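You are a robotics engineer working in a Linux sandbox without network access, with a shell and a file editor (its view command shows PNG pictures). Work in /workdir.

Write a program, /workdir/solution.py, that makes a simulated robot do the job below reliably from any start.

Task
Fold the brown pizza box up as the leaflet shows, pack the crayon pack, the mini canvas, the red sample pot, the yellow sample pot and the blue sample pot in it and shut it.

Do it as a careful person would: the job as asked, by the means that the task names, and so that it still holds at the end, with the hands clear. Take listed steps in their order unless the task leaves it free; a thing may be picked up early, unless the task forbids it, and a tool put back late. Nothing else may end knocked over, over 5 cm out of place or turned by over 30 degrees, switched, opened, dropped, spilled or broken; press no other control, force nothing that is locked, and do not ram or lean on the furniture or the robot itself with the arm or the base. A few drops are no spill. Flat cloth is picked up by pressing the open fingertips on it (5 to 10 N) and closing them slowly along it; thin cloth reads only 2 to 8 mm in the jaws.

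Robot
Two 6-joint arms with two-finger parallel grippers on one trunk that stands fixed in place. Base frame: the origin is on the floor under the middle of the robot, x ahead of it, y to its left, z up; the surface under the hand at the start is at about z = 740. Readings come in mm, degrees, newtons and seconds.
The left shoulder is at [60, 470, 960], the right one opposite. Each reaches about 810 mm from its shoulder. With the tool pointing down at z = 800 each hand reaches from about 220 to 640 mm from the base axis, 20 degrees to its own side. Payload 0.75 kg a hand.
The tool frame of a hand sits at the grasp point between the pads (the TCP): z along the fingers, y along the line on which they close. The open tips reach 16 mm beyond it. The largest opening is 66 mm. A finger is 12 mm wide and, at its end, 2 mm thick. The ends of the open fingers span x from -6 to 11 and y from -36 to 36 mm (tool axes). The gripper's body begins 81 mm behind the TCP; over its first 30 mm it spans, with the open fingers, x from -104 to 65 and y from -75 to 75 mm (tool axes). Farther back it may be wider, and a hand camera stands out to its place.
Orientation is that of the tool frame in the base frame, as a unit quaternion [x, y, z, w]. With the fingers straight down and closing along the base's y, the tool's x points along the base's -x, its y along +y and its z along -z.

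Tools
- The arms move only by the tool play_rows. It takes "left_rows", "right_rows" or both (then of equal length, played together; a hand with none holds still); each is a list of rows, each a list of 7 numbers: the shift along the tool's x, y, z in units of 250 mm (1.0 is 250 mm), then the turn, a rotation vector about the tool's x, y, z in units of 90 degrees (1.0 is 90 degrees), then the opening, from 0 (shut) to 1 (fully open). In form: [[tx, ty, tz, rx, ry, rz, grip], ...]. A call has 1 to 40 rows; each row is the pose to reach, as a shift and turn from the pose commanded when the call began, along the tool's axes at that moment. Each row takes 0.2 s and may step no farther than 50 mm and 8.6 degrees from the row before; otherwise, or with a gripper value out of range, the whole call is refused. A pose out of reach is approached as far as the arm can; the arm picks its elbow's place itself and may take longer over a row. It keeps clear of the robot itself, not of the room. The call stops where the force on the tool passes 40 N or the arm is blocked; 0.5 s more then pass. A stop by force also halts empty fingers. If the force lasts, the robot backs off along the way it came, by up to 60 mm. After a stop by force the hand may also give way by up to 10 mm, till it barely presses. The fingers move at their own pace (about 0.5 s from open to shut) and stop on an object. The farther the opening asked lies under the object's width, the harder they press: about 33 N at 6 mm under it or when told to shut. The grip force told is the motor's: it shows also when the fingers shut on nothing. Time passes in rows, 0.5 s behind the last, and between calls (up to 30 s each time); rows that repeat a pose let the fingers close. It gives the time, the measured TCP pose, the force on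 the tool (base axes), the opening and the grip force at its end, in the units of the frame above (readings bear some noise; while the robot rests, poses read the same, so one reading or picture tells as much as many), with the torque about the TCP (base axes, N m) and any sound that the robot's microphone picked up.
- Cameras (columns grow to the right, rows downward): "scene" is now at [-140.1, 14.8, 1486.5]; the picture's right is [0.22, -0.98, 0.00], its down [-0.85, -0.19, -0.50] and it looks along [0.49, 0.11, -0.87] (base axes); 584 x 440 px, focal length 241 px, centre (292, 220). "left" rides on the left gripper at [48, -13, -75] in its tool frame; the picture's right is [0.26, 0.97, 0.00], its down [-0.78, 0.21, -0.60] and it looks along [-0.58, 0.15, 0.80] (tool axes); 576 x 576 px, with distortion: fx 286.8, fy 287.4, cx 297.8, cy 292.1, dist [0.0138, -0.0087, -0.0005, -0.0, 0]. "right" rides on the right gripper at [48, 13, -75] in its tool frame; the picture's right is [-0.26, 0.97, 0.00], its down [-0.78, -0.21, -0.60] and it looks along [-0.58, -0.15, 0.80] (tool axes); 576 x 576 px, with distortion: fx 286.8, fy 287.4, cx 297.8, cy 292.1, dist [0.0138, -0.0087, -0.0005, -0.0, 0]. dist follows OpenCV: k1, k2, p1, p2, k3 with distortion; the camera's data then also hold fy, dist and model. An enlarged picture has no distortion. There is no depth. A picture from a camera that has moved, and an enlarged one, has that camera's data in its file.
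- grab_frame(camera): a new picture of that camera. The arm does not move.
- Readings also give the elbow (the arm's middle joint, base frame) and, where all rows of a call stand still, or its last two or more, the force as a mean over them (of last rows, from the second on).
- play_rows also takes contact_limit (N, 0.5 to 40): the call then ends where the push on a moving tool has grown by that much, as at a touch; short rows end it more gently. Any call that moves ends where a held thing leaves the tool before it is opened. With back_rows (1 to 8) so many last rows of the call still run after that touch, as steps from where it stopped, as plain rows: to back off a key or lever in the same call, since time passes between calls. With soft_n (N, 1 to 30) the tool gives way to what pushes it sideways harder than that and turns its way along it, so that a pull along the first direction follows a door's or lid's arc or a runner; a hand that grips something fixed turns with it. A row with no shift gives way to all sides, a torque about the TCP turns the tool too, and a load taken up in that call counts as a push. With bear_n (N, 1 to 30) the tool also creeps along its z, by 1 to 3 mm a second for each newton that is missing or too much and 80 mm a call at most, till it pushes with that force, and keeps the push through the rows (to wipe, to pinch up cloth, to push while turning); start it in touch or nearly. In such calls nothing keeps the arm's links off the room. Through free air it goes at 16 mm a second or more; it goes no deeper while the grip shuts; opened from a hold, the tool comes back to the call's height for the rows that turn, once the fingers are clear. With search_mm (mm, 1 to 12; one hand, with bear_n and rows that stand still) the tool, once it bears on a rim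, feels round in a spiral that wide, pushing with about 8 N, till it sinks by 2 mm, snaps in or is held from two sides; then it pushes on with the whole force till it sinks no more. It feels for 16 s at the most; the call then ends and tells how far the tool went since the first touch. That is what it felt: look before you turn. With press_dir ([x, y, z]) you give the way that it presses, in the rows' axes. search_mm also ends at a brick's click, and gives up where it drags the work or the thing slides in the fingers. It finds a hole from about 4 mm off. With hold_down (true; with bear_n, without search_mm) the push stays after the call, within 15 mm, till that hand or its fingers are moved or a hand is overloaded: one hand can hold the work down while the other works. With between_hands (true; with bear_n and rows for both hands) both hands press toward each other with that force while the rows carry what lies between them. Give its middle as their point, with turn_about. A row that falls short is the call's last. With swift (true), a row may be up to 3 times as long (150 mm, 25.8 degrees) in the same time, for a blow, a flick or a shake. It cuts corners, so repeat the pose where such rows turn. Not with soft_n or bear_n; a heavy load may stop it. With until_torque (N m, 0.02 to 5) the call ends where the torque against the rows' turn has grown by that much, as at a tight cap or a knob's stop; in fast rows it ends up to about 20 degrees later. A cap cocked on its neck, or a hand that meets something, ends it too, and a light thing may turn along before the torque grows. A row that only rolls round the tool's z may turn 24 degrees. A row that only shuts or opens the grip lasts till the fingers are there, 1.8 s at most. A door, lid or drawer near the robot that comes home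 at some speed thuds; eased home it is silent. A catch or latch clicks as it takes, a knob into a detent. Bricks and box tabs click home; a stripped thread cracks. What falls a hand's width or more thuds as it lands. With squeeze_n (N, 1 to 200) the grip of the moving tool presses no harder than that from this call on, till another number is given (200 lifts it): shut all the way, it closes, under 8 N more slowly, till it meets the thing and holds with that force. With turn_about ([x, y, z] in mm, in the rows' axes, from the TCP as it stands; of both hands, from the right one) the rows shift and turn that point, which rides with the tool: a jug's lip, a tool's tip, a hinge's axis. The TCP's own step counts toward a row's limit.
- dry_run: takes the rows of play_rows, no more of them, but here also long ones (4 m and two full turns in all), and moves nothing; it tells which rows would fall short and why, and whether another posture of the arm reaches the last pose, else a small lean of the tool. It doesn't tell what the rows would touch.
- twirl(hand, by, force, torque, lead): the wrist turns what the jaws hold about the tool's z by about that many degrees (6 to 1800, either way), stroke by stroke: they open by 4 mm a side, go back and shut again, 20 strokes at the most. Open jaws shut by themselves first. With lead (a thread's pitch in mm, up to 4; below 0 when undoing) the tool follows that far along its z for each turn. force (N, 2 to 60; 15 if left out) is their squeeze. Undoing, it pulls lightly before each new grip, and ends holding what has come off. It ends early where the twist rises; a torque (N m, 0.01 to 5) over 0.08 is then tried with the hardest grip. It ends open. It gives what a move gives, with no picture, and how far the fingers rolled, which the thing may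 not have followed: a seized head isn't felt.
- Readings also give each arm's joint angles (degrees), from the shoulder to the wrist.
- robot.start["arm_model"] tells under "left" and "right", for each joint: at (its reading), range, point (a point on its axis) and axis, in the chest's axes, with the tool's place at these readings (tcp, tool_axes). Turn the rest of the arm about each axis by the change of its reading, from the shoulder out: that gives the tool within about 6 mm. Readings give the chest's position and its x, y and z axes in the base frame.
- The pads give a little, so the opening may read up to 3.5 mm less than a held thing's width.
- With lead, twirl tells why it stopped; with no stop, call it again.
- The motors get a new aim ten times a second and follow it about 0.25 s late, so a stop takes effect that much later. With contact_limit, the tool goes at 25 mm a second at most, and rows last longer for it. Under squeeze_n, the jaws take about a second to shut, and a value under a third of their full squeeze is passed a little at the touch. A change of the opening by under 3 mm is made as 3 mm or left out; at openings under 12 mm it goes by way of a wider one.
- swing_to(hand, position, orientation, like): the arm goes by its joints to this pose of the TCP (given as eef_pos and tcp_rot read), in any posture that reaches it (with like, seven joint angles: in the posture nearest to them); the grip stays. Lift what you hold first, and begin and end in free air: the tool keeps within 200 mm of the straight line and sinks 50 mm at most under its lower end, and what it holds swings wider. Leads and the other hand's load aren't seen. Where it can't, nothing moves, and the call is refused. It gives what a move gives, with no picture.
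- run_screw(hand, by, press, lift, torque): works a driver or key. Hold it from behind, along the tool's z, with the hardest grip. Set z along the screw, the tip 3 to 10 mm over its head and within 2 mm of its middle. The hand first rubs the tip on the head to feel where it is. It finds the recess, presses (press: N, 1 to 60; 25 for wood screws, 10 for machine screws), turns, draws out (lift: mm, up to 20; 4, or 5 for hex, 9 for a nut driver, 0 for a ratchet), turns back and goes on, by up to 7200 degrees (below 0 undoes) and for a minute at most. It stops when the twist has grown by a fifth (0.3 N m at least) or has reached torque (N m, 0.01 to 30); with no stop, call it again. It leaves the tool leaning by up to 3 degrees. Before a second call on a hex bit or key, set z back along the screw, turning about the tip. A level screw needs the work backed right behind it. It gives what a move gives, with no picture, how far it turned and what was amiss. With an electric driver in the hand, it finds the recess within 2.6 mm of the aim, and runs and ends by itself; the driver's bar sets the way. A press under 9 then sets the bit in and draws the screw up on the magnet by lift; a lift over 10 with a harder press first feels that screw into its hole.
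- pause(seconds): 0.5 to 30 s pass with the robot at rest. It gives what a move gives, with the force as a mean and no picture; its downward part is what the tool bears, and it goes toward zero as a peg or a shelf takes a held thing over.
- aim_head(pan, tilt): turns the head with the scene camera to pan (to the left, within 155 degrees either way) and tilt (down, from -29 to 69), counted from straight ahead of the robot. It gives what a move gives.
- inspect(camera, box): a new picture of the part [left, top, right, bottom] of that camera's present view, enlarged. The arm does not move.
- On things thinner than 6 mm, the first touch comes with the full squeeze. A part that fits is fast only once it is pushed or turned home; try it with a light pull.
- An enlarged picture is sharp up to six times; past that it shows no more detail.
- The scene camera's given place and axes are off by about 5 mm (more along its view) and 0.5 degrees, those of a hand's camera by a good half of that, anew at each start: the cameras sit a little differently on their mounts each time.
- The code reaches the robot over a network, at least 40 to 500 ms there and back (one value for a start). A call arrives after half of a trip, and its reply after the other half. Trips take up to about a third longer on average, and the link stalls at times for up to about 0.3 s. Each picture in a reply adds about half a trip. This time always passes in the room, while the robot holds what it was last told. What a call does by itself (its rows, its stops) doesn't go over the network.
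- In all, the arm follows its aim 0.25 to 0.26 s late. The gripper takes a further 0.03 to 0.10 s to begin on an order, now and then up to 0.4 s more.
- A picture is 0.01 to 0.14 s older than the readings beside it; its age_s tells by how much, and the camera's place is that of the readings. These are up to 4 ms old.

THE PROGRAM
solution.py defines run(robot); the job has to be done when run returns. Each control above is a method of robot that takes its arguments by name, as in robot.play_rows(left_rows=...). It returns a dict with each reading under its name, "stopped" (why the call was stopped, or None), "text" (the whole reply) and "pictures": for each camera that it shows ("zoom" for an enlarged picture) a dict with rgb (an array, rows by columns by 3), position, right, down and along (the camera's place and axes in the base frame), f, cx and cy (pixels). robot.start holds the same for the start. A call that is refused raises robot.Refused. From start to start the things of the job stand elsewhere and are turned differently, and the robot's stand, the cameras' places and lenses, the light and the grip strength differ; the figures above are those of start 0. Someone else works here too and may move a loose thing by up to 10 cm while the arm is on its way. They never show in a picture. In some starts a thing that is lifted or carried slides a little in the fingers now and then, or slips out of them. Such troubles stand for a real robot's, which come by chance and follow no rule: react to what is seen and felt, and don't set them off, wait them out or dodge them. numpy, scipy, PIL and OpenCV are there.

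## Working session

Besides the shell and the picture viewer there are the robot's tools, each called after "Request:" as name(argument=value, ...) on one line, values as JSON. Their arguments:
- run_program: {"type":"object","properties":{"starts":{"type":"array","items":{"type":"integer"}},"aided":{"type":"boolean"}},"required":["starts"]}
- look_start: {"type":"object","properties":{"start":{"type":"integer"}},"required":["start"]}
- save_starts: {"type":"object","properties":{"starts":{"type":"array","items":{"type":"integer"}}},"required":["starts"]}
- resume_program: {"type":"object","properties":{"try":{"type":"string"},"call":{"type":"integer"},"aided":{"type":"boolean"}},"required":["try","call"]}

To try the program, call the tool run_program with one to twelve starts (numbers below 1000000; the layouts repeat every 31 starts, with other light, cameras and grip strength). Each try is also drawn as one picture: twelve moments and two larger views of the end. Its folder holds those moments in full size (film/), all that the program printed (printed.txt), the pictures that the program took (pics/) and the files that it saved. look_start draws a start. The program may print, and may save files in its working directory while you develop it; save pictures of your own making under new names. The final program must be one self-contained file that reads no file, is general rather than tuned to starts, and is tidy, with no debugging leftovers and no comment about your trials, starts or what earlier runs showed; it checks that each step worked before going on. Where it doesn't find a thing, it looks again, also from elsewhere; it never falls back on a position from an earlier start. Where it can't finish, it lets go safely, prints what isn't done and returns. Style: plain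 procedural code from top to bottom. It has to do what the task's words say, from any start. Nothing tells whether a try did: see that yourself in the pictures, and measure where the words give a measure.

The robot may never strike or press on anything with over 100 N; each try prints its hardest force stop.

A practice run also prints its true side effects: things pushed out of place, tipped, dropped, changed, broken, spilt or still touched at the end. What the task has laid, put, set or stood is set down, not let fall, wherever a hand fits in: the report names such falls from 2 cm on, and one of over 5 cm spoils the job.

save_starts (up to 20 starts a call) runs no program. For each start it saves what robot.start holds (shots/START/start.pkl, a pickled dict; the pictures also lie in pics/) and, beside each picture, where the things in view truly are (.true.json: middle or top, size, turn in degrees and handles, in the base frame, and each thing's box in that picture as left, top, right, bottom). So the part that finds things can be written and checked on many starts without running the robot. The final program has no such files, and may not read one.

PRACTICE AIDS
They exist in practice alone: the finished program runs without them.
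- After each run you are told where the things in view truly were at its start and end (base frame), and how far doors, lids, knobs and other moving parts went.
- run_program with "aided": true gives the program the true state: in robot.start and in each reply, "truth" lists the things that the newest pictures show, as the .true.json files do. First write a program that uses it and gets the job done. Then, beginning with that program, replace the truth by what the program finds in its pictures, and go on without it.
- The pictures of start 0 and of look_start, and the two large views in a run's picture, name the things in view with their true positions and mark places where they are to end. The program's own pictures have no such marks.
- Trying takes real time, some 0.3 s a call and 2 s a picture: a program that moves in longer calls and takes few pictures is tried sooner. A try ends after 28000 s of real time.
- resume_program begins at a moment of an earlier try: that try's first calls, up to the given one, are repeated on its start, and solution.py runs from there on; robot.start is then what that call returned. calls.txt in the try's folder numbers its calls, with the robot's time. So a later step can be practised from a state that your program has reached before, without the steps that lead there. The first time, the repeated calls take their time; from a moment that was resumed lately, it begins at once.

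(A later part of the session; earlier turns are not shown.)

Request:
run_program(starts=[227,228,229,230,231,232,233,234,235,236,237,242])

```text
start 227: the program ran to its end; ended at 1242 s after 546 calls; force stops 0; side effects: none; picture: runs/122_start227/film.png
truly, at the start (base frame, mm): brown pizza box middle [375.0, 28.0, 741.0], turned 10.0 degrees; crayon pack middle [380.0, -281.0, 748.0], turned 127.0 degrees; brown pizza box inside top [375.0, 30.0, 742.0], turned 10.0 degrees; mini canvas middle [257.0, -254.0, 748.0], turned 27.0 degrees; red sample pot middle [595.0, -252.0, 749.0], turned 168.0 degrees; yellow sample pot middle [503.0, -207.0, 749.0], turned 92.0 degrees; blue sample pot middle [487.0, -301.0, 749.0], turned -124.0 degrees; brown pizza box left side middle [260.0, 8.0, 741.0], turned to 0.0 degrees (shut 90.0, open 0.0); brown pizza box front wall middle [396.0, -91.0, 741.0], turned to -0.0 degrees (shut 90.0, open 0.0); brown pizza box wall top middle [401.0, -118.0, 741.0], turned to -0.0 degrees (shut 90.0, open 0.0); brown pizza box left front ear middle [281.0, -111.0, 741.0], turned to -0.0 degrees (shut 90.0, open 0.0); brown pizza box back wall middle [355.0, 147.0, 741.0], turned to -0.0 degrees (shut 90.0, open 0.0); brown pizza box right side middle [491.0, 48.0, 741.0], turned to 0.0 degrees (shut 90.0, open 0.0); brown pizza box inner wall middle [405.0, -146.0, 741.0], turned to -0.0 degrees (shut 90.0, open 0.0); brown pizza box left back ear middle [240.0, 127.0, 741.0], turned to 0.0 degrees (shut 90.0, open 0.0); brown pizza box right front ear middle [511.0, -71.0, 741.0], turned to -0.0 degrees (shut 90.0, open 0.0)
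truly, at the end (base frame, mm): brown pizza box middle [367.0, -48.0, 741.0], turned -2.0 degrees; brown pizza box wall top middle [364.0, -141.0, 793.0], turned to 90.2 degrees (shut 90.0, open 0.0); brown pizza box left front ear middle [302.0, -138.0, 767.0], turned to 89.6 degrees (shut 90.0, open 0.0); brown pizza box front wall middle [364.0, -143.0, 767.0], turned to 89.5 degrees (shut 90.0, open 0.0); brown pizza box inner wall middle [364.0, -138.0, 767.0], turned to 89.0 degrees (shut 90.0, open 0.0); brown pizza box lid flap middle [364.0, -135.0, 765.0], turned to 87.5 degrees (shut 90.0, open 0.0)
truly, parts that move: brown pizza box left side turns from 90 (shut) to 0 (open) degrees: 0 at the start, 0 to 150.4 on the way, 89.2 at the end; brown pizza box front wall turns from 90 (shut) to 0 (open) degrees: -0 at the start, -0 to 90.7 on the way, 89.5 at the end; brown pizza box wall top turns from 90 (shut) to 0 (open) degrees: -0 at the start, -0 to 102.3 on the way, 90.2 at the end; brown pizza box left front ear turns from 90 (shut) to 0 (open) degrees: -0 at the start, -28.1 to 155.5 on the way, 89.6 at the end; brown pizza box back wall turns from 90 (shut) to 0 (open) degrees: -0 at the start, -0.2 to 90.5 on the way, 89.3 at the end; brown pizza box right side turns from 90 (shut) to 0 (open) degrees: 0 at the start, 0 to 148.7 on the way, 89.2 at the end; brown pizza box inner wall turns from 90 (shut) to 0 (open) degrees: -0 at the start, -0 to 107 on the way, 89 at the end; brown pizza box left back ear turns from 90 (shut) to 0 (open) degrees: 0 at the start, -28.1 to 155.8 on the way, 89.7 at the end
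The box is folded, packed and shut.

start 228: the program ran to its end; ended at 1484 s after 637 calls; force stops 0; side effects: none; picture: runs/122_start228/film.png
truly, at the start (base frame, mm): brown pizza box middle [300.0, 1.0, 741.0], turned -10.0 degrees; crayon pack middle [667.0, -168.0, 748.0], turned 68.0 degrees; brown pizza box inside top [300.0, 2.0, 742.0], turned -10.0 degrees; mini canvas middle [333.0, -280.0, 748.0], turned -79.0 degrees; red sample pot middle [315.0, -168.0, 751.0], turned 174.0 degrees; yellow sample pot middle [517.0, -102.0, 749.0], turned 90.0 degrees; blue sample pot middle [465.0, -207.0, 749.0], turned -10.0 degrees; brown pizza box back wall middle [322.0, 119.0, 741.0], turned to -0.0 degrees (shut 90.0, open 0.0); brown pizza box right side middle [415.0, -20.0, 741.0], turned to 0.0 degrees (shut 90.0, open 0.0); brown pizza box right back ear middle [436.0, 98.0, 741.0], turned to 0.0 degrees (shut 90.0, open 0.0); brown pizza box left side middle [185.0, 21.0, 741.0], turned to -0.0 degrees (shut 90.0, open 0.0); brown pizza box front wall middle [279.0, -118.0, 741.0], turned to -0.0 degrees (shut 90.0, open 0.0); brown pizza box left back ear middle [207.0, 139.0, 741.0], turned to 0.0 degrees (shut 90.0, open 0.0); brown pizza box right front ear middle [393.0, -140.0, 741.0], turned to 0.0 degrees (shut 90.0, open 0.0); brown pizza box lid middle [343.0, 235.0, 741.0], turned to 0.0 degrees (shut 90.0, open 0.0); brown pizza box wall top middle [274.0, -146.0, 741.0], turned to 0.0 degrees (shut 90.0, open 0.0)
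truly, at the end (base frame, mm): brown pizza box wall top middle [369.0, -139.0, 793.0], turned to 90.1 degrees (shut 90.0, open 0.0); brown pizza box front wall middle [369.0, -141.0, 767.0], turned to 89.5 degrees (shut 90.0, open 0.0); brown pizza box inner wall middle [369.0, -136.0, 767.0], turned to 89.1 degrees (shut 90.0, open 0.0); brown pizza box lid flap middle [369.0, -133.0, 765.0], turned to 86.8 degrees (shut 90.0, open 0.0)
truly, parts that move: brown pizza box back wall turns from 90 (shut) to 0 (open) degrees: -0 at the start, -0.2 to 90.5 on the way, 88.7 at the end; brown pizza box right side turns from 90 (shut) to 0 (open) degrees: 0 at the start, 0 to 149.4 on the way, 89.4 at the end; brown pizza box right back ear turns from 90 (shut) to 0 (open) degrees: 0 at the start, -27.7 to 156.6 on the way, 89.9 at the end; brown pizza box left side turns from 90 (shut) to 0 (open) degrees: -0 at the start, -0 to 150.7 on the way, 89.3 at the end; brown pizza box front wall turns from 90 (shut) to 0 (open) degrees: -0 at the start, -0 to 90.5 on the way, 89.5 at the end; brown pizza box left back ear turns from 90 (shut) to 0 (open) degrees: 0 at the start, -29.2 to 155.1 on the way, 89.5 at the end; brown pizza box right front ear turns from 90 (shut) to 0 (open) degrees: 0 at the start, -27.7 to 155.5 on the way, 89.6 at the end; brown pizza box lid turns from 90 (shut) to 0 (open) degrees: 0 at the start, -1.9 to 93.3 on the way, 93.3 at the end
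The box is folded, packed and shut.

start 229: the program ran to its end; ended at 1198 s after 550 calls; force stops 0; side effects: none; picture: runs/122_start229/film.png
truly, at the start (base frame, mm): brown pizza box middle [358.0, 145.0, 741.0], turned -6.0 degrees; crayon pack middle [374.0, -122.0, 748.0], turned -33.0 degrees; brown pizza box inside top [358.0, 146.0, 742.0], turned -6.0 degrees; mini canvas middle [273.0, -142.0, 748.0], turned -172.0 degrees; red sample pot middle [516.0, -117.0, 749.0], turned -3.0 degrees; yellow sample pot middle [545.0, -58.0, 749.0], turned 169.0 degrees; blue sample pot middle [635.0, -87.0, 749.0], turned 155.0 degrees; brown pizza box inner wall middle [340.0, -31.0, 741.0], turned to -0.0 degrees (shut 90.0, open 0.0); brown pizza box left side middle [242.0, 157.0, 741.0], turned to 0.0 degrees (shut 90.0, open 0.0); brown pizza box front wall middle [346.0, 25.0, 741.0], turned to -0.0 degrees (shut 90.0, open 0.0); brown pizza box wall top middle [343.0, -4.0, 741.0], turned to -0.0 degrees (shut 90.0, open 0.0); brown pizza box left front ear middle [229.0, 36.0, 741.0], turned to -0.0 degrees (shut 90.0, open 0.0); brown pizza box back wall middle [371.0, 265.0, 741.0], turned to -0.0 degrees (shut 90.0, open 0.0); brown pizza box right side middle [475.0, 132.0, 741.0], turned to 0.0 degrees (shut 90.0, open 0.0); brown pizza box left back ear middle [255.0, 276.0, 741.0], turned to 0.0 degrees (shut 90.0, open 0.0); brown pizza box right front ear middle [462.0, 12.0, 741.0], turned to -0.0 degrees (shut 90.0, open 0.0)
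truly, at the end (base frame, mm): brown pizza box middle [387.0, -54.0, 741.0], turned -4.0 degrees; brown pizza box wall top middle [381.0, -146.0, 793.0], turned to 90.5 degrees (shut 90.0, open 0.0); brown pizza box front wall middle [381.0, -149.0, 767.0], turned to 89.5 degrees (shut 90.0, open 0.0); brown pizza box inner wall middle [381.0, -143.0, 767.0], turned to 88.7 degrees (shut 90.0, open 0.0); brown pizza box lid flap middle [381.0, -140.0, 765.0], turned to 86.1 degrees (shut 90.0, open 0.0)
truly, parts that move: brown pizza box inner wall turns from 90 (shut) to 0 (open) degrees: -0 at the start, -0 to 106.4 on the way, 88.7 at the end; brown pizza box left side turns from 90 (shut) to 0 (open) degrees: 0 at the start, 0 to 153.4 on the way, 89.8 at the end; brown pizza box front wall turns from 90 (shut) to 0 (open) degrees: -0 at the start, -0 to 91.1 on the way, 89.5 at the end; brown pizza box wall top turns from 90 (shut) to 0 (open) degrees: -0 at the start, -0 to 101.8 on the way, 90.5 at the end; brown pizza box left front ear turns from 90 (shut) to 0 (open) degrees: -0 at the start, -42.4 to 155.1 on the way, 89.6 at the end; brown pizza box back wall turns from 90 (shut) to 0 (open) degrees: -0 at the start, -0.2 to 90.5 on the way, 88.1 at the end; brown pizza box right side turns from 90 (shut) to 0 (open) degrees: 0 at the start, 0 to 149 on the way, 89.3 at the end; brown pizza box left back ear turns from 90 (shut) to 0 (open) degrees: 0 at the start, -42.3 to 154.7 on the way, 89.5 at the end
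The box is folded, packed and shut.

start 230: the program ran to its end; ended at 1526 s after 612 calls; force stops 0; side effects: none; picture: runs/122_start230/film.png
truly, at the start (base frame, mm): brown pizza box middle [319.0, 113.0, 741.0], turned -11.0 degrees; crayon pack middle [452.0, -137.0, 748.0], turned -114.0 degrees; brown pizza box inside top [319.0, 114.0, 742.0], turned -11.0 degrees; mini canvas middle [228.0, -153.0, 748.0], turned -170.0 degrees; red sample pot middle [359.0, -177.0, 749.0], turned 63.0 degrees; yellow sample pot middle [553.0, -248.0, 749.0], turned -142.0 degrees; blue sample pot middle [545.0, -173.0, 749.0], turned -96.0 degrees; brown pizza box inner wall middle [284.0, -61.0, 741.0], turned to -0.0 degrees (shut 90.0, open 0.0); brown pizza box front wall middle [295.0, -6.0, 741.0], turned to -0.0 degrees (shut 90.0, open 0.0); brown pizza box wall top middle [290.0, -34.0, 741.0], turned to -0.0 degrees (shut 90.0, open 0.0); brown pizza box right front ear middle [410.0, -29.0, 741.0], turned to -0.0 degrees (shut 90.0, open 0.0); brown pizza box left side middle [204.0, 136.0, 741.0], turned to -0.0 degrees (shut 90.0, open 0.0); brown pizza box left front ear middle [180.0, 16.0, 741.0], turned to -0.0 degrees (shut 90.0, open 0.0); brown pizza box right side middle [434.0, 90.0, 741.0], turned to 0.0 degrees (shut 90.0, open 0.0); brown pizza box back wall middle [342.0, 231.0, 741.0], turned to -0.0 degrees (shut 90.0, open 0.0); brown pizza box left back ear middle [228.0, 253.0, 741.0], turned to 0.0 degrees (shut 90.0, open 0.0)
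truly, at the end (base frame, mm): brown pizza box wall top middle [354.0, -142.0, 793.0], turned to 90.1 degrees (shut 90.0, open 0.0); brown pizza box left front ear middle [292.0, -137.0, 767.0], turned to 89.6 degrees (shut 90.0, open 0.0); brown pizza box front wall middle [354.0, -144.0, 767.0], turned to 89.5 degrees (shut 90.0, open 0.0); brown pizza box inner wall middle [354.0, -139.0, 767.0], turned to 89.1 degrees (shut 90.0, open 0.0); brown pizza box lid flap middle [354.0, -135.0, 765.0], turned to 85.9 degrees (shut 90.0, open 0.0)
truly, parts that move: brown pizza box inner wall turns from 90 (shut) to 0 (open) degrees: -0 at the start, -0 to 107.5 on the way, 89.1 at the end; brown pizza box front wall turns from 90 (shut) to 0 (open) degrees: -0 at the start, -0 to 91.1 on the way, 89.5 at the end; brown pizza box wall top turns from 90 (shut) to 0 (open) degrees: -0 at the start, -0 to 102.2 on the way, 90.1 at the end; brown pizza box right front ear turns from 90 (shut) to 0 (open) degrees: -0 at the start, -26.7 to 154.4 on the way, 89.6 at the end; brown pizza box left side turns from 90 (shut) to 0 (open) degrees: -0 at the start, -0 to 150.4 on the way, 89.6 at the end; brown pizza box left front ear turns from 90 (shut) to 0 (open) degrees: -0 at the start, -28.7 to 155.1 on the way, 89.6 at the end; brown pizza box right side turns from 90 (shut) to 0 (open) degrees: 0 at the start, 0 to 148.9 on the way, 89.5 at the end; brown pizza box back wall turns from 90 (shut) to 0 (open) degrees: -0 at the start, -0.2 to 90.5 on the way, 87.9 at the end
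The box is folded, packed and shut.

start 231: the program ran to its end; ended at 1480 s after 579 calls; force stops 0; side effects: none; picture: runs/122_start231/film.png
truly, at the start (base frame, mm): brown pizza box middle [400.0, 37.0, 741.0], turned 28.0 degrees; crayon pack middle [456.0, -271.0, 748.0], turned -80.0 degrees; brown pizza box inside top [400.0, 39.0, 742.0], turned 28.0 degrees; mini canvas middle [311.0, -304.0, 748.0], turned -123.0 degrees; red sample pot middle [675.0, -299.0, 749.0], turned -125.0 degrees; yellow sample pot middle [592.0, -170.0, 749.0], turned 163.0 degrees; blue sample pot middle [393.0, -346.0, 749.0], turned 19.0 degrees; brown pizza box left side middle [296.0, -17.0, 741.0], turned to 0.0 degrees (shut 90.0, open 0.0); brown pizza box left back ear middle [241.0, 89.0, 741.0], turned to 0.0 degrees (shut 90.0, open 0.0); brown pizza box back wall middle [344.0, 144.0, 741.0], turned to -0.0 degrees (shut 90.0, open 0.0); brown pizza box left front ear middle [353.0, -124.0, 741.0], turned to -0.0 degrees (shut 90.0, open 0.0); brown pizza box front wall middle [456.0, -69.0, 741.0], turned to -0.0 degrees (shut 90.0, open 0.0); brown pizza box inner wall middle [482.0, -119.0, 741.0], turned to -0.0 degrees (shut 90.0, open 0.0); brown pizza box left lid wing middle [192.0, 201.0, 741.0], turned to 0.0 degrees (shut 90.0, open 0.0); brown pizza box wall top middle [469.0, -95.0, 741.0], turned to -0.0 degrees (shut 90.0, open 0.0); brown pizza box right side middle [504.0, 92.0, 741.0], turned to 0.0 degrees (shut 90.0, open 0.0)
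truly, at the end (base frame, mm): brown pizza box middle [385.0, -50.0, 741.0], turned 1.0 degrees; brown pizza box wall top middle [388.0, -143.0, 793.0], turned to 90.0 degrees (shut 90.0, open 0.0); brown pizza box left front ear middle [326.0, -144.0, 767.0], turned to 89.6 degrees (shut 90.0, open 0.0); brown pizza box front wall middle [388.0, -145.0, 767.0], turned to 89.5 degrees (shut 90.0, open 0.0); brown pizza box inner wall middle [387.0, -140.0, 767.0], turned to 89.2 degrees (shut 90.0, open 0.0); brown pizza box lid flap middle [387.0, -136.0, 765.0], turned to 85.8 degrees (shut 90.0, open 0.0)
truly, parts that move: brown pizza box left side turns from 90 (shut) to 0 (open) degrees: 0 at the start, 0 to 156.3 on the way, 89.8 at the end; brown pizza box left back ear turns from 90 (shut) to 0 (open) degrees: 0 at the start, -53 to 156.8 on the way, 89.5 at the end; brown pizza box back wall turns from 90 (shut) to 0 (open) degrees: -0 at the start, -0.2 to 90.5 on the way, 87.8 at the end; brown pizza box left front ear turns from 90 (shut) to 0 (open) degrees: -0 at the start, -53 to 154.4 on the way, 89.6 at the end; brown pizza box front wall turns from 90 (shut) to 0 (open) degrees: -0 at the start, -0 to 90.5 on the way, 89.5 at the end; brown pizza box inner wall turns from 90 (shut) to 0 (open) degrees: -0 at the start, -0 to 106.4 on the way, 89.2 at the end; brown pizza box left lid wing turns from 90 (shut) to 0 (open) degrees: 0 at the start, 0 to 164.8 on the way, 89.8 at the end; brown pizza box wall top turns from 90 (shut) to 0 (open) degrees: -0 at the start, -0 to 102.3 on the way, 90 at the end
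The box is folded, packed and shut.

start 232: the program ran to its end; ended at 1454 s after 625 calls; force stops 0; side effects: none; picture: runs/122_start232/film.png
truly, at the start (base frame, mm): brown pizza box middle [365.0, 155.0, 741.0], turned 22.0 degrees; crayon pack middle [576.0, -143.0, 748.0], turned 129.0 degrees; brown pizza box inside top [364.0, 157.0, 742.0], turned 22.0 degrees; mini canvas middle [443.0, -193.0, 748.0], turned 126.0 degrees; red sample pot middle [389.0, -282.0, 749.0], turned -45.0 degrees; yellow sample pot middle [623.0, -243.0, 749.0], turned 155.0 degrees; blue sample pot middle [326.0, -141.0, 749.0], turned -154.0 degrees; brown pizza box left side middle [256.0, 111.0, 741.0], turned to 0.0 degrees (shut 90.0, open 0.0); brown pizza box front wall middle [410.0, 44.0, 741.0], turned to -0.0 degrees (shut 90.0, open 0.0); brown pizza box left front ear middle [302.0, -1.0, 741.0], turned to -0.0 degrees (shut 90.0, open 0.0); brown pizza box wall top middle [421.0, 17.0, 741.0], turned to -0.0 degrees (shut 90.0, open 0.0); brown pizza box back wall middle [319.0, 267.0, 741.0], turned to -0.0 degrees (shut 90.0, open 0.0); brown pizza box inner wall middle [432.0, -9.0, 741.0], turned to -0.0 degrees (shut 90.0, open 0.0); brown pizza box left back ear middle [212.0, 223.0, 741.0], turned to 0.0 degrees (shut 90.0, open 0.0); brown pizza box right side middle [473.0, 200.0, 741.0], turned to -0.0 degrees (shut 90.0, open 0.0); brown pizza box right front ear middle [519.0, 87.0, 741.0], turned to -0.0 degrees (shut 90.0, open 0.0)
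truly, at the end (base frame, mm): brown pizza box middle [382.0, -49.0, 741.0], turned 0.0 degrees; brown pizza box wall top middle [381.0, -142.0, 793.0], turned to 89.3 degrees (shut 90.0, open 0.0); brown pizza box left front ear middle [319.0, -141.0, 767.0], turned to 89.6 degrees (shut 90.0, open 0.0); brown pizza box front wall middle [381.0, -144.0, 767.0], turned to 89.5 degrees (shut 90.0, open 0.0); brown pizza box inner wall middle [381.0, -139.0, 767.0], turned to 89.9 degrees (shut 90.0, open 0.0); brown pizza box lid flap middle [381.0, -136.0, 765.0], turned to 88.0 degrees (shut 90.0, open 0.0)
truly, parts that move: brown pizza box left side turns from 90 (shut) to 0 (open) degrees: 0 at the start, 0 to 150 on the way, 89.2 at the end; brown pizza box front wall turns from 90 (shut) to 0 (open) degrees: -0 at the start, -0 to 90.8 on the way, 89.5 at the end; brown pizza box left front ear turns from 90 (shut) to 0 (open) degrees: -0 at the start, -27.7 to 156.5 on the way, 89.6 at the end; brown pizza box wall top turns from 90 (shut) to 0 (open) degrees: -0 at the start, -0 to 102.2 on the way, 89.3 at the end; brown pizza box back wall turns from 90 (shut) to 0 (open) degrees: -0 at the start, -0.2 to 90.5 on the way, 89.7 at the end; brown pizza box inner wall turns from 90 (shut) to 0 (open) degrees: -0 at the start, -0 to 106.3 on the way, 89.9 at the end; brown pizza box left back ear turns from 90 (shut) to 0 (open) degrees: 0 at the start, -27.7 to 154.3 on the way, 89.6 at the end; brown pizza box right side turns from 90 (shut) to 0 (open) degrees: -0 at the start, -0 to 150.2 on the way, 89.2 at the end
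The box is folded, packed and shut.

start 233: the program ran to its end; ended at 1363 s after 593 calls; force stops 0; side effects: none; picture: runs/122_start233/film.png
truly, at the start (base frame, mm): brown pizza box middle [284.0, 23.0, 741.0], turned -3.0 degrees; crayon pack middle [385.0, -260.0, 748.0], turned 129.0 degrees; brown pizza box inside top [284.0, 24.0, 742.0], turned -3.0 degrees; mini canvas middle [271.0, -312.0, 748.0], turned 114.0 degrees; red sample pot middle [657.0, -239.0, 749.0], turned 88.0 degrees; yellow sample pot middle [476.0, -219.0, 749.0], turned -150.0 degrees; blue sample pot middle [556.0, -282.0, 749.0], turned 95.0 degrees; brown pizza box front wall middle [278.0, -98.0, 741.0], turned to -0.0 degrees (shut 90.0, open 0.0); brown pizza box wall top middle [277.0, -126.0, 741.0], turned to -0.0 degrees (shut 90.0, open 0.0); brown pizza box right side middle [401.0, 17.0, 741.0], turned to 0.0 degrees (shut 90.0, open 0.0); brown pizza box left side middle [167.0, 28.0, 741.0], turned to 0.0 degrees (shut 90.0, open 0.0); brown pizza box right front ear middle [395.0, -104.0, 741.0], turned to -0.0 degrees (shut 90.0, open 0.0); brown pizza box inner wall middle [275.0, -154.0, 741.0], turned to -0.0 degrees (shut 90.0, open 0.0); brown pizza box back wall middle [290.0, 143.0, 741.0], turned to -0.0 degrees (shut 90.0, open 0.0); brown pizza box right back ear middle [406.0, 137.0, 741.0], turned to 0.0 degrees (shut 90.0, open 0.0); brown pizza box left back ear middle [173.0, 148.0, 741.0], turned to 0.0 degrees (shut 90.0, open 0.0)
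truly, at the end (base frame, mm): brown pizza box wall top middle [368.0, -140.0, 793.0], turned to 90.7 degrees (shut 90.0, open 0.0); brown pizza box front wall middle [368.0, -143.0, 767.0], turned to 89.5 degrees (shut 90.0, open 0.0); brown pizza box inner wall middle [368.0, -138.0, 767.0], turned to 88.5 degrees (shut 90.0, open 0.0); brown pizza box lid flap middle [368.0, -134.0, 765.0], turned to 86.1 degrees (shut 90.0, open 0.0)
truly, parts that move: brown pizza box front wall turns from 90 (shut) to 0 (open) degrees: -0 at the start, -0 to 90.8 on the way, 89.5 at the end; brown pizza box wall top turns from 90 (shut) to 0 (open) degrees: -0 at the start, -0 to 102.4 on the way, 90.7 at the end; brown pizza box right side turns from 90 (shut) to 0 (open) degrees: 0 at the start, 0 to 149.2 on the way, 89.5 at the end; brown pizza box left side turns from 90 (shut) to 0 (open) degrees: 0 at the start, 0 to 150.1 on the way, 89.6 at the end; brown pizza box right front ear turns from 90 (shut) to 0 (open) degrees: -0 at the start, -27.5 to 153.9 on the way, 89.6 at the end; brown pizza box inner wall turns from 90 (shut) to 0 (open) degrees: -0 at the start, -0 to 107.2 on the way, 88.5 at the end; brown pizza box back wall turns from 90 (shut) to 0 (open) degrees: -0 at the start, -0.2 to 90.5 on the way, 88.1 at the end; brown pizza box right back ear turns from 90 (shut) to 0 (open) degrees: 0 at the start, -27.5 to 156.3 on the way, 89.5 at the end
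The box is folded, packed and shut.

start 234: the program ran to its end; ended at 1348 s after 545 calls; force stops 0; side effects: none; picture: runs/122_start234/film.png
truly, at the start (base frame, mm): brown pizza box middle [401.0, 60.0, 741.0], turned 17.0 degrees; crayon pack middle [524.0, -239.0, 748.0], turned 91.0 degrees; brown pizza box inside top [401.0, 61.0, 742.0], turned 17.0 degrees; mini canvas middle [290.0, -157.0, 748.0], turned -53.0 degrees; red sample pot middle [421.0, -241.0, 749.0], turned 120.0 degrees; yellow sample pot middle [324.0, -281.0, 749.0], turned 170.0 degrees; blue sample pot middle [623.0, -156.0, 749.0], turned 57.0 degrees; brown pizza box left side middle [289.0, 26.0, 741.0], turned to 0.0 degrees (shut 90.0, open 0.0); brown pizza box back wall middle [366.0, 175.0, 741.0], turned to -0.0 degrees (shut 90.0, open 0.0); brown pizza box left back ear middle [255.0, 141.0, 741.0], turned to 0.0 degrees (shut 90.0, open 0.0); brown pizza box front wall middle [436.0, -56.0, 741.0], turned to -0.0 degrees (shut 90.0, open 0.0); brown pizza box right side middle [513.0, 94.0, 741.0], turned to 0.0 degrees (shut 90.0, open 0.0); brown pizza box left front ear middle [325.0, -90.0, 741.0], turned to -0.0 degrees (shut 90.0, open 0.0); brown pizza box inner wall middle [453.0, -110.0, 741.0], turned to -0.0 degrees (shut 90.0, open 0.0); brown pizza box right back ear middle [478.0, 208.0, 741.0], turned to 0.0 degrees (shut 90.0, open 0.0); brown pizza box wall top middle [444.0, -83.0, 741.0], turned to -0.0 degrees (shut 90.0, open 0.0)
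truly, at the end (base frame, mm): brown pizza box middle [398.0, -52.0, 741.0], turned 1.0 degrees; brown pizza box wall top middle [399.0, -145.0, 793.0], turned to 89.7 degrees (shut 90.0, open 0.0); brown pizza box left front ear middle [337.0, -146.0, 767.0], turned to 89.6 degrees (shut 90.0, open 0.0); brown pizza box front wall middle [399.0, -147.0, 767.0], turned to 89.5 degrees (shut 90.0, open 0.0); brown pizza box inner wall middle [399.0, -142.0, 767.0], turned to 89.5 degrees (shut 90.0, open 0.0); brown pizza box lid flap middle [399.0, -139.0, 765.0], turned to 87.4 degrees (shut 90.0, open 0.0)
truly, parts that move: brown pizza box left side turns from 90 (shut) to 0 (open) degrees: 0 at the start, 0 to 150.3 on the way, 89.6 at the end; brown pizza box back wall turns from 90 (shut) to 0 (open) degrees: -0 at the start, -0.2 to 90.5 on the way, 89.2 at the end; brown pizza box left back ear turns from 90 (shut) to 0 (open) degrees: 0 at the start, -28 to 153.8 on the way, 89.7 at the end; brown pizza box front wall turns from 90 (shut) to 0 (open) degrees: -0 at the start, -0 to 90.5 on the way, 89.5 at the end; brown pizza box right side turns from 90 (shut) to 0 (open) degrees: 0 at the start, 0 to 150.4 on the way, 89.2 at the end; brown pizza box left front ear turns from 90 (shut) to 0 (open) degrees: -0 at the start, -28.1 to 154.5 on the way, 89.6 at the end; brown pizza box inner wall turns from 90 (shut) to 0 (open) degrees: -0 at the start, -0 to 106.8 on the way, 89.5 at the end; brown pizza box right back ear turns from 90 (shut) to 0 (open) degrees: 0 at the start, -27.8 to 155.2 on the way, 89.6 at the end
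The box is folded, packed and shut.

start 235: the program ran to its end; ended at 1296 s after 577 calls; force stops 0; side effects: none; picture: runs/122_start235/film.png
truly, at the start (base frame, mm): brown pizza box middle [380.0, 133.0, 741.0], turned 14.0 degrees; crayon pack middle [483.0, -195.0, 748.0], turned 176.0 degrees; brown pizza box inside top [379.0, 134.0, 742.0], turned 14.0 degrees; mini canvas middle [302.0, -130.0, 748.0], turned -23.0 degrees; red sample pot middle [480.0, -105.0, 749.0], turned -128.0 degrees; yellow sample pot middle [666.0, -214.0, 749.0], turned 153.0 degrees; blue sample pot middle [578.0, -215.0, 749.0], turned 159.0 degrees; brown pizza box left side middle [266.0, 105.0, 741.0], turned to 0.0 degrees (shut 90.0, open 0.0); brown pizza box left front ear middle [295.0, -13.0, 741.0], turned to -0.0 degrees (shut 90.0, open 0.0); brown pizza box front wall middle [408.0, 16.0, 741.0], turned to -0.0 degrees (shut 90.0, open 0.0); brown pizza box wall top middle [415.0, -11.0, 741.0], turned to -0.0 degrees (shut 90.0, open 0.0); brown pizza box left back ear middle [238.0, 222.0, 741.0], turned to 0.0 degrees (shut 90.0, open 0.0); brown pizza box inner wall middle [422.0, -39.0, 741.0], turned to -0.0 degrees (shut 90.0, open 0.0); brown pizza box back wall middle [351.0, 251.0, 741.0], turned to -0.0 degrees (shut 90.0, open 0.0); brown pizza box right side middle [493.0, 161.0, 741.0], turned to 0.0 degrees (shut 90.0, open 0.0); brown pizza box right front ear middle [522.0, 43.0, 741.0], turned to -0.0 degrees (shut 90.0, open 0.0)
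truly, at the end (base frame, mm): brown pizza box middle [380.0, -52.0, 741.0], turned 0.0 degrees; brown pizza box wall top middle [379.0, -145.0, 793.0], turned to 90.5 degrees (shut 90.0, open 0.0); brown pizza box front wall middle [379.0, -147.0, 767.0], turned to 89.5 degrees (shut 90.0, open 0.0); brown pizza box inner wall middle [379.0, -142.0, 767.0], turned to 88.7 degrees (shut 90.0, open 0.0); brown pizza box lid flap middle [379.0, -139.0, 765.0], turned to 87.9 degrees (shut 90.0, open 0.0)
truly, parts that move: brown pizza box left side turns from 90 (shut) to 0 (open) degrees: 0 at the start, 0 to 151.6 on the way, 89.7 at the end; brown pizza box left front ear turns from 90 (shut) to 0 (open) degrees: -0 at the start, -34.1 to 155 on the way, 89.6 at the end; brown pizza box front wall turns from 90 (shut) to 0 (open) degrees: -0 at the start, -0 to 90.6 on the way, 89.5 at the end; brown pizza box wall top turns from 90 (shut) to 0 (open) degrees: -0 at the start, -0 to 102.1 on the way, 90.5 at the end; brown pizza box left back ear turns from 90 (shut) to 0 (open) degrees: 0 at the start, -34 to 154.6 on the way, 89.6 at the end; brown pizza box inner wall turns from 90 (shut) to 0 (open) degrees: -0 at the start, -0 to 105.7 on the way, 88.7 at the end; brown pizza box back wall turns from 90 (shut) to 0 (open) degrees: -0 at the start, -0.2 to 90.5 on the way, 89.6 at the end; brown pizza box right side turns from 90 (shut) to 0 (open) degrees: 0 at the start, 0 to 150.3 on the way, 89.3 at the end
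The box is folded, packed and shut.

start 236: the program ran to its end; ended at 1396 s after 557 calls; force stops 0; side effects: none; picture: runs/122_start236/film.png
truly, at the start (base frame, mm): brown pizza box middle [321.0, 91.0, 741.0], turned -13.0 degrees; crayon pack middle [429.0, -205.0, 748.0], turned 36.0 degrees; brown pizza box inside top [321.0, 92.0, 742.0], turned -13.0 degrees; mini canvas middle [284.0, -198.0, 748.0], turned -8.0 degrees; red sample pot middle [507.0, -67.0, 749.0], turned -71.0 degrees; yellow sample pot middle [570.0, -182.0, 749.0], turned -76.0 degrees; blue sample pot middle [658.0, -230.0, 749.0], turned -147.0 degrees; brown pizza box right side middle [435.0, 64.0, 741.0], turned to 0.0 degrees (shut 90.0, open 0.0); brown pizza box front wall middle [293.0, -27.0, 741.0], turned to -0.0 degrees (shut 90.0, open 0.0); brown pizza box right front ear middle [407.0, -54.0, 741.0], turned to -0.0 degrees (shut 90.0, open 0.0); brown pizza box wall top middle [287.0, -54.0, 741.0], turned to -0.0 degrees (shut 90.0, open 0.0); brown pizza box inner wall middle [280.0, -82.0, 741.0], turned to -0.0 degrees (shut 90.0, open 0.0); brown pizza box back wall middle [348.0, 208.0, 741.0], turned to -0.0 degrees (shut 90.0, open 0.0); brown pizza box left side middle [207.0, 118.0, 741.0], turned to -0.0 degrees (shut 90.0, open 0.0); brown pizza box right back ear middle [462.0, 181.0, 741.0], turned to 0.0 degrees (shut 90.0, open 0.0); brown pizza box left back ear middle [234.0, 234.0, 741.0], turned to 0.0 degrees (shut 90.0, open 0.0)
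truly, at the end (base frame, mm): brown pizza box middle [379.0, -53.0, 741.0], turned -8.0 degrees; brown pizza box wall top middle [366.0, -144.0, 793.0], turned to 90.1 degrees (shut 90.0, open 0.0); brown pizza box front wall middle [366.0, -146.0, 767.0], turned to 89.5 degrees (shut 90.0, open 0.0); brown pizza box left front ear middle [305.0, -135.0, 767.0], turned to 89.6 degrees (shut 90.0, open 0.0); brown pizza box inner wall middle [367.0, -141.0, 767.0], turned to 89.1 degrees (shut 90.0, open 0.0); brown pizza box lid flap middle [367.0, -139.0, 765.0], turned to 88.3 degrees (shut 90.0, open 0.0)
truly, parts that move: brown pizza box right side turns from 90 (shut) to 0 (open) degrees: 0 at the start, 0 to 152.2 on the way, 89.2 at the end; brown pizza box front wall turns from 90 (shut) to 0 (open) degrees: -0 at the start, -0 to 90.9 on the way, 89.5 at the end; brown pizza box right front ear turns from 90 (shut) to 0 (open) degrees: -0 at the start, -36 to 155.1 on the way, 89.6 at the end; brown pizza box wall top turns from 90 (shut) to 0 (open) degrees: -0 at the start, -0 to 102.1 on the way, 90.1 at the end; brown pizza box inner wall turns from 90 (shut) to 0 (open) degrees: -0 at the start, -0 to 106.8 on the way, 89.1 at the end; brown pizza box back wall turns from 90 (shut) to 0 (open) degrees: -0 at the start, -0.2 to 90.5 on the way, 90 at the end; brown pizza box left side turns from 90 (shut) to 0 (open) degrees: -0 at the start, -0 to 150.4 on the way, 89.2 at the end; brown pizza box right back ear turns from 90 (shut) to 0 (open) degrees: 0 at the start, -35.9 to 154.9 on the way, 89.6 at the end
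The box is folded, packed and shut.

start 237: the program ran to its end; ended at 1292 s after 542 calls; force stops 0; side effects: none; picture: runs/122_start237/film.png
truly, at the start (base frame, mm): brown pizza box middle [379.0, 99.0, 741.0], turned 3.0 degrees; crayon pack middle [495.0, -158.0, 748.0], turned -48.0 degrees; brown pizza box inside top [379.0, 100.0, 742.0], turned 3.0 degrees; mini canvas middle [267.0, -225.0, 748.0], turned 13.0 degrees; red sample pot middle [440.0, -249.0, 749.0], turned -122.0 degrees; yellow sample pot middle [625.0, -149.0, 749.0], turned 153.0 degrees; blue sample pot middle [363.0, -271.0, 749.0], turned -87.0 degrees; brown pizza box left front ear middle [269.0, -28.0, 741.0], turned to -0.0 degrees (shut 90.0, open 0.0); brown pizza box left side middle [262.0, 93.0, 741.0], turned to 0.0 degrees (shut 90.0, open 0.0); brown pizza box front wall middle [385.0, -21.0, 741.0], turned to -0.0 degrees (shut 90.0, open 0.0); brown pizza box wall top middle [387.0, -50.0, 741.0], turned to -0.0 degrees (shut 90.0, open 0.0); brown pizza box inner wall middle [388.0, -78.0, 741.0], turned to -0.0 degrees (shut 90.0, open 0.0); brown pizza box left back ear middle [256.0, 213.0, 741.0], turned to 0.0 degrees (shut 90.0, open 0.0); brown pizza box back wall middle [373.0, 220.0, 741.0], turned to -0.0 degrees (shut 90.0, open 0.0); brown pizza box right front ear middle [502.0, -16.0, 741.0], turned to -0.0 degrees (shut 90.0, open 0.0); brown pizza box right side middle [496.0, 105.0, 741.0], turned to 0.0 degrees (shut 90.0, open 0.0)
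truly, at the end (base frame, mm): brown pizza box middle [384.0, -54.0, 741.0], turned -4.0 degrees; brown pizza box wall top middle [377.0, -146.0, 793.0], turned to 90.4 degrees (shut 90.0, open 0.0); brown pizza box left front ear middle [315.0, -141.0, 767.0], turned to 89.6 degrees (shut 90.0, open 0.0); brown pizza box front wall middle [377.0, -149.0, 767.0], turned to 89.5 degrees (shut 90.0, open 0.0); brown pizza box inner wall middle [377.0, -144.0, 767.0], turned to 88.8 degrees (shut 90.0, open 0.0); brown pizza box lid flap middle [378.0, -141.0, 765.0], turned to 86.9 degrees (shut 90.0, open 0.0)
truly, parts that move: brown pizza box left front ear turns from 90 (shut) to 0 (open) degrees: -0 at the start, -32.8 to 156.4 on the way, 89.6 at the end; brown pizza box left side turns from 90 (shut) to 0 (open) degrees: 0 at the start, 0 to 151.3 on the way, 89.3 at the end; brown pizza box front wall turns from 90 (shut) to 0 (open) degrees: -0 at the start, -0 to 90.7 on the way, 89.5 at the end; brown pizza box wall top turns from 90 (shut) to 0 (open) degrees: -0 at the start, -0 to 102.5 on the way, 90.4 at the end; brown pizza box inner wall turns from 90 (shut) to 0 (open) degrees: -0 at the start, -0 to 107.3 on the way, 88.8 at the end; brown pizza box left back ear turns from 90 (shut) to 0 (open) degrees: 0 at the start, -32.7 to 155.1 on the way, 90 at the end; brown pizza box back wall turns from 90 (shut) to 0 (open) degrees: -0 at the start, -0.2 to 90.5 on the way, 88.8 at the end; brown pizza box right front ear turns from 90 (shut) to 0 (open) degrees: -0 at the start, -25.2 to 157.2 on the way, 89.6 at the end
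The box is folded, packed and shut.

start 242: the program ran to its end; ended at 1300 s after 577 calls; force stops 0; side effects: none; picture: runs/122_start242/film.png
truly, at the start (base frame, mm): brown pizza box middle [461.0, 178.0, 741.0], turned -11.0 degrees; crayon pack middle [504.0, -158.0, 748.0], turned 171.0 degrees; brown pizza box inside top [461.0, 179.0, 742.0], turned -11.0 degrees; mini canvas middle [364.0, -174.0, 748.0], turned -1.0 degrees; red sample pot middle [661.0, -232.0, 749.0], turned 152.0 degrees; yellow sample pot middle [567.0, -44.0, 749.0], turned 163.0 degrees; blue sample pot middle [629.0, -145.0, 749.0], turned 60.0 degrees; brown pizza box left front ear middle [323.0, 81.0, 741.0], turned to -0.0 degrees (shut 90.0, open 0.0); brown pizza box inner wall middle [427.0, 4.0, 741.0], turned to -0.0 degrees (shut 90.0, open 0.0); brown pizza box left side middle [346.0, 200.0, 741.0], turned to 0.0 degrees (shut 90.0, open 0.0); brown pizza box wall top middle [432.0, 31.0, 741.0], turned to -0.0 degrees (shut 90.0, open 0.0); brown pizza box front wall middle [438.0, 59.0, 741.0], turned to -0.0 degrees (shut 90.0, open 0.0); brown pizza box right front ear middle [552.0, 36.0, 741.0], turned to -0.0 degrees (shut 90.0, open 0.0); brown pizza box left back ear middle [369.0, 318.0, 741.0], turned to 0.0 degrees (shut 90.0, open 0.0); brown pizza box back wall middle [483.0, 296.0, 741.0], turned to -0.0 degrees (shut 90.0, open 0.0); brown pizza box right side middle [575.0, 156.0, 741.0], turned to 0.0 degrees (shut 90.0, open 0.0)
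truly, at the end (base frame, mm): brown pizza box wall top middle [373.0, -165.0, 793.0], turned to 89.9 degrees (shut 90.0, open 0.0); brown pizza box front wall middle [372.0, -167.0, 767.0], turned to 89.5 degrees (shut 90.0, open 0.0); brown pizza box left front ear middle [312.0, -152.0, 767.0], turned to 89.6 degrees (shut 90.0, open 0.0); brown pizza box inner wall middle [373.0, -162.0, 767.0], turned to 89.3 degrees (shut 90.0, open 0.0); brown pizza box lid flap middle [374.0, -159.0, 765.0], turned to 86.7 degrees (shut 90.0, open 0.0); brown pizza box lid middle [393.0, -69.0, 790.0], turned to 93.3 degrees (shut 90.0, open 0.0)
truly, parts that move: brown pizza box left front ear turns from 90 (shut) to 0 (open) degrees: -0 at the start, -28.7 to 156.4 on the way, 89.6 at the end; brown pizza box inner wall turns from 90 (shut) to 0 (open) degrees: -0 at the start, -0 to 105.7 on the way, 89.3 at the end; brown pizza box left side turns from 90 (shut) to 0 (open) degrees: 0 at the start, 0 to 150.5 on the way, 89.2 at the end; brown pizza box wall top turns from 90 (shut) to 0 (open) degrees: -0 at the start, -0.1 to 102.1 on the way, 89.9 at the end; brown pizza box front wall turns from 90 (shut) to 0 (open) degrees: -0 at the start, -0.1 to 91 on the way, 89.5 at the end; brown pizza box right front ear turns from 90 (shut) to 0 (open) degrees: -0 at the start, -28.1 to 155.8 on the way, 89.6 at the end; brown pizza box left back ear turns from 90 (shut) to 0 (open) degrees: 0 at the start, -28.6 to 154.6 on the way, 89.5 at the end; brown pizza box back wall turns from 90 (shut) to 0 (open) degrees: -0 at the start, -0.2 to 90.5 on the way, 88.6 at the end
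The box is folded, packed and shut.
```

```bash
cd /workdir && python3 sheet.py 122 && cmp solution.py old/final_122.py && grep -n -i -E "open\(|pickle|truth|debug|log\(|import " solution.py; grep -c "#" solution.py; grep -n -i -E "#.*(trial|start [0-9]|run [0-9]|earlier)" solution.py; cat sheet.py
```

```text
6:import collections
7:import functools
8:import itertools
9:import re
11:import cv2
12:import numpy as np
13:from numpy.linalg import norm
14:from scipy.spatial import ConvexHull, cKDTree
15:from scipy.spatial.transform import Rotation
564:        shaded = abs(np.log((light[:, :-6] + 5) / (light[:, 6:] + 5))) / 0.2
750:        logs = np.log(view['rgb'] + 12)
807:        step = np.where(seen[4:] & seen[:-4], np.log((light[4:] + 5) / (light[:-4] + 5)), np.nan)
21
import sys, glob, os, re, numpy as np
from PIL import Image, ImageDraw
run = sys.argv[1]; folders = sorted(glob.glob(f'runs/{run}_start*'))
if len(sys.argv) > 2: folders = folders[int(sys.argv[2]):int(sys.argv[3])]
W, H = 330, 248; cols = 2
sheet = Image.new('RGB', (cols * (2 * W + H), (len(folders) + cols - 1) // cols * H))
for k, f in enumerate(folders):
    num = lambda p: int(os.path.basename(p).split('_')[0])
    z = sorted(glob.glob(f + '/pics/*_zoom.png'), key=num); r = sorted(glob.glob(f + '/pics/*_right.png'), key=num)
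    x0, y0 = k % cols * (2 * W + H), k // cols * H
    sheet.paste(Image.open(z[-4]).convert('RGB').resize((W, H)), (x0, y0))
    sheet.paste(Image.open(z[-1]).convert('RGB').resize((W, H)), (x0 + W, y0))
    sheet.paste(Image.open(r[-1]).convert('RGB').resize((H, H)), (x0 + 2 * W, y0))
    ImageDraw.Draw(sheet).text((x0 + 4, y0 + 4), f[-3:], fill='yellow')
sheet.save('pics/sheet.png')
```

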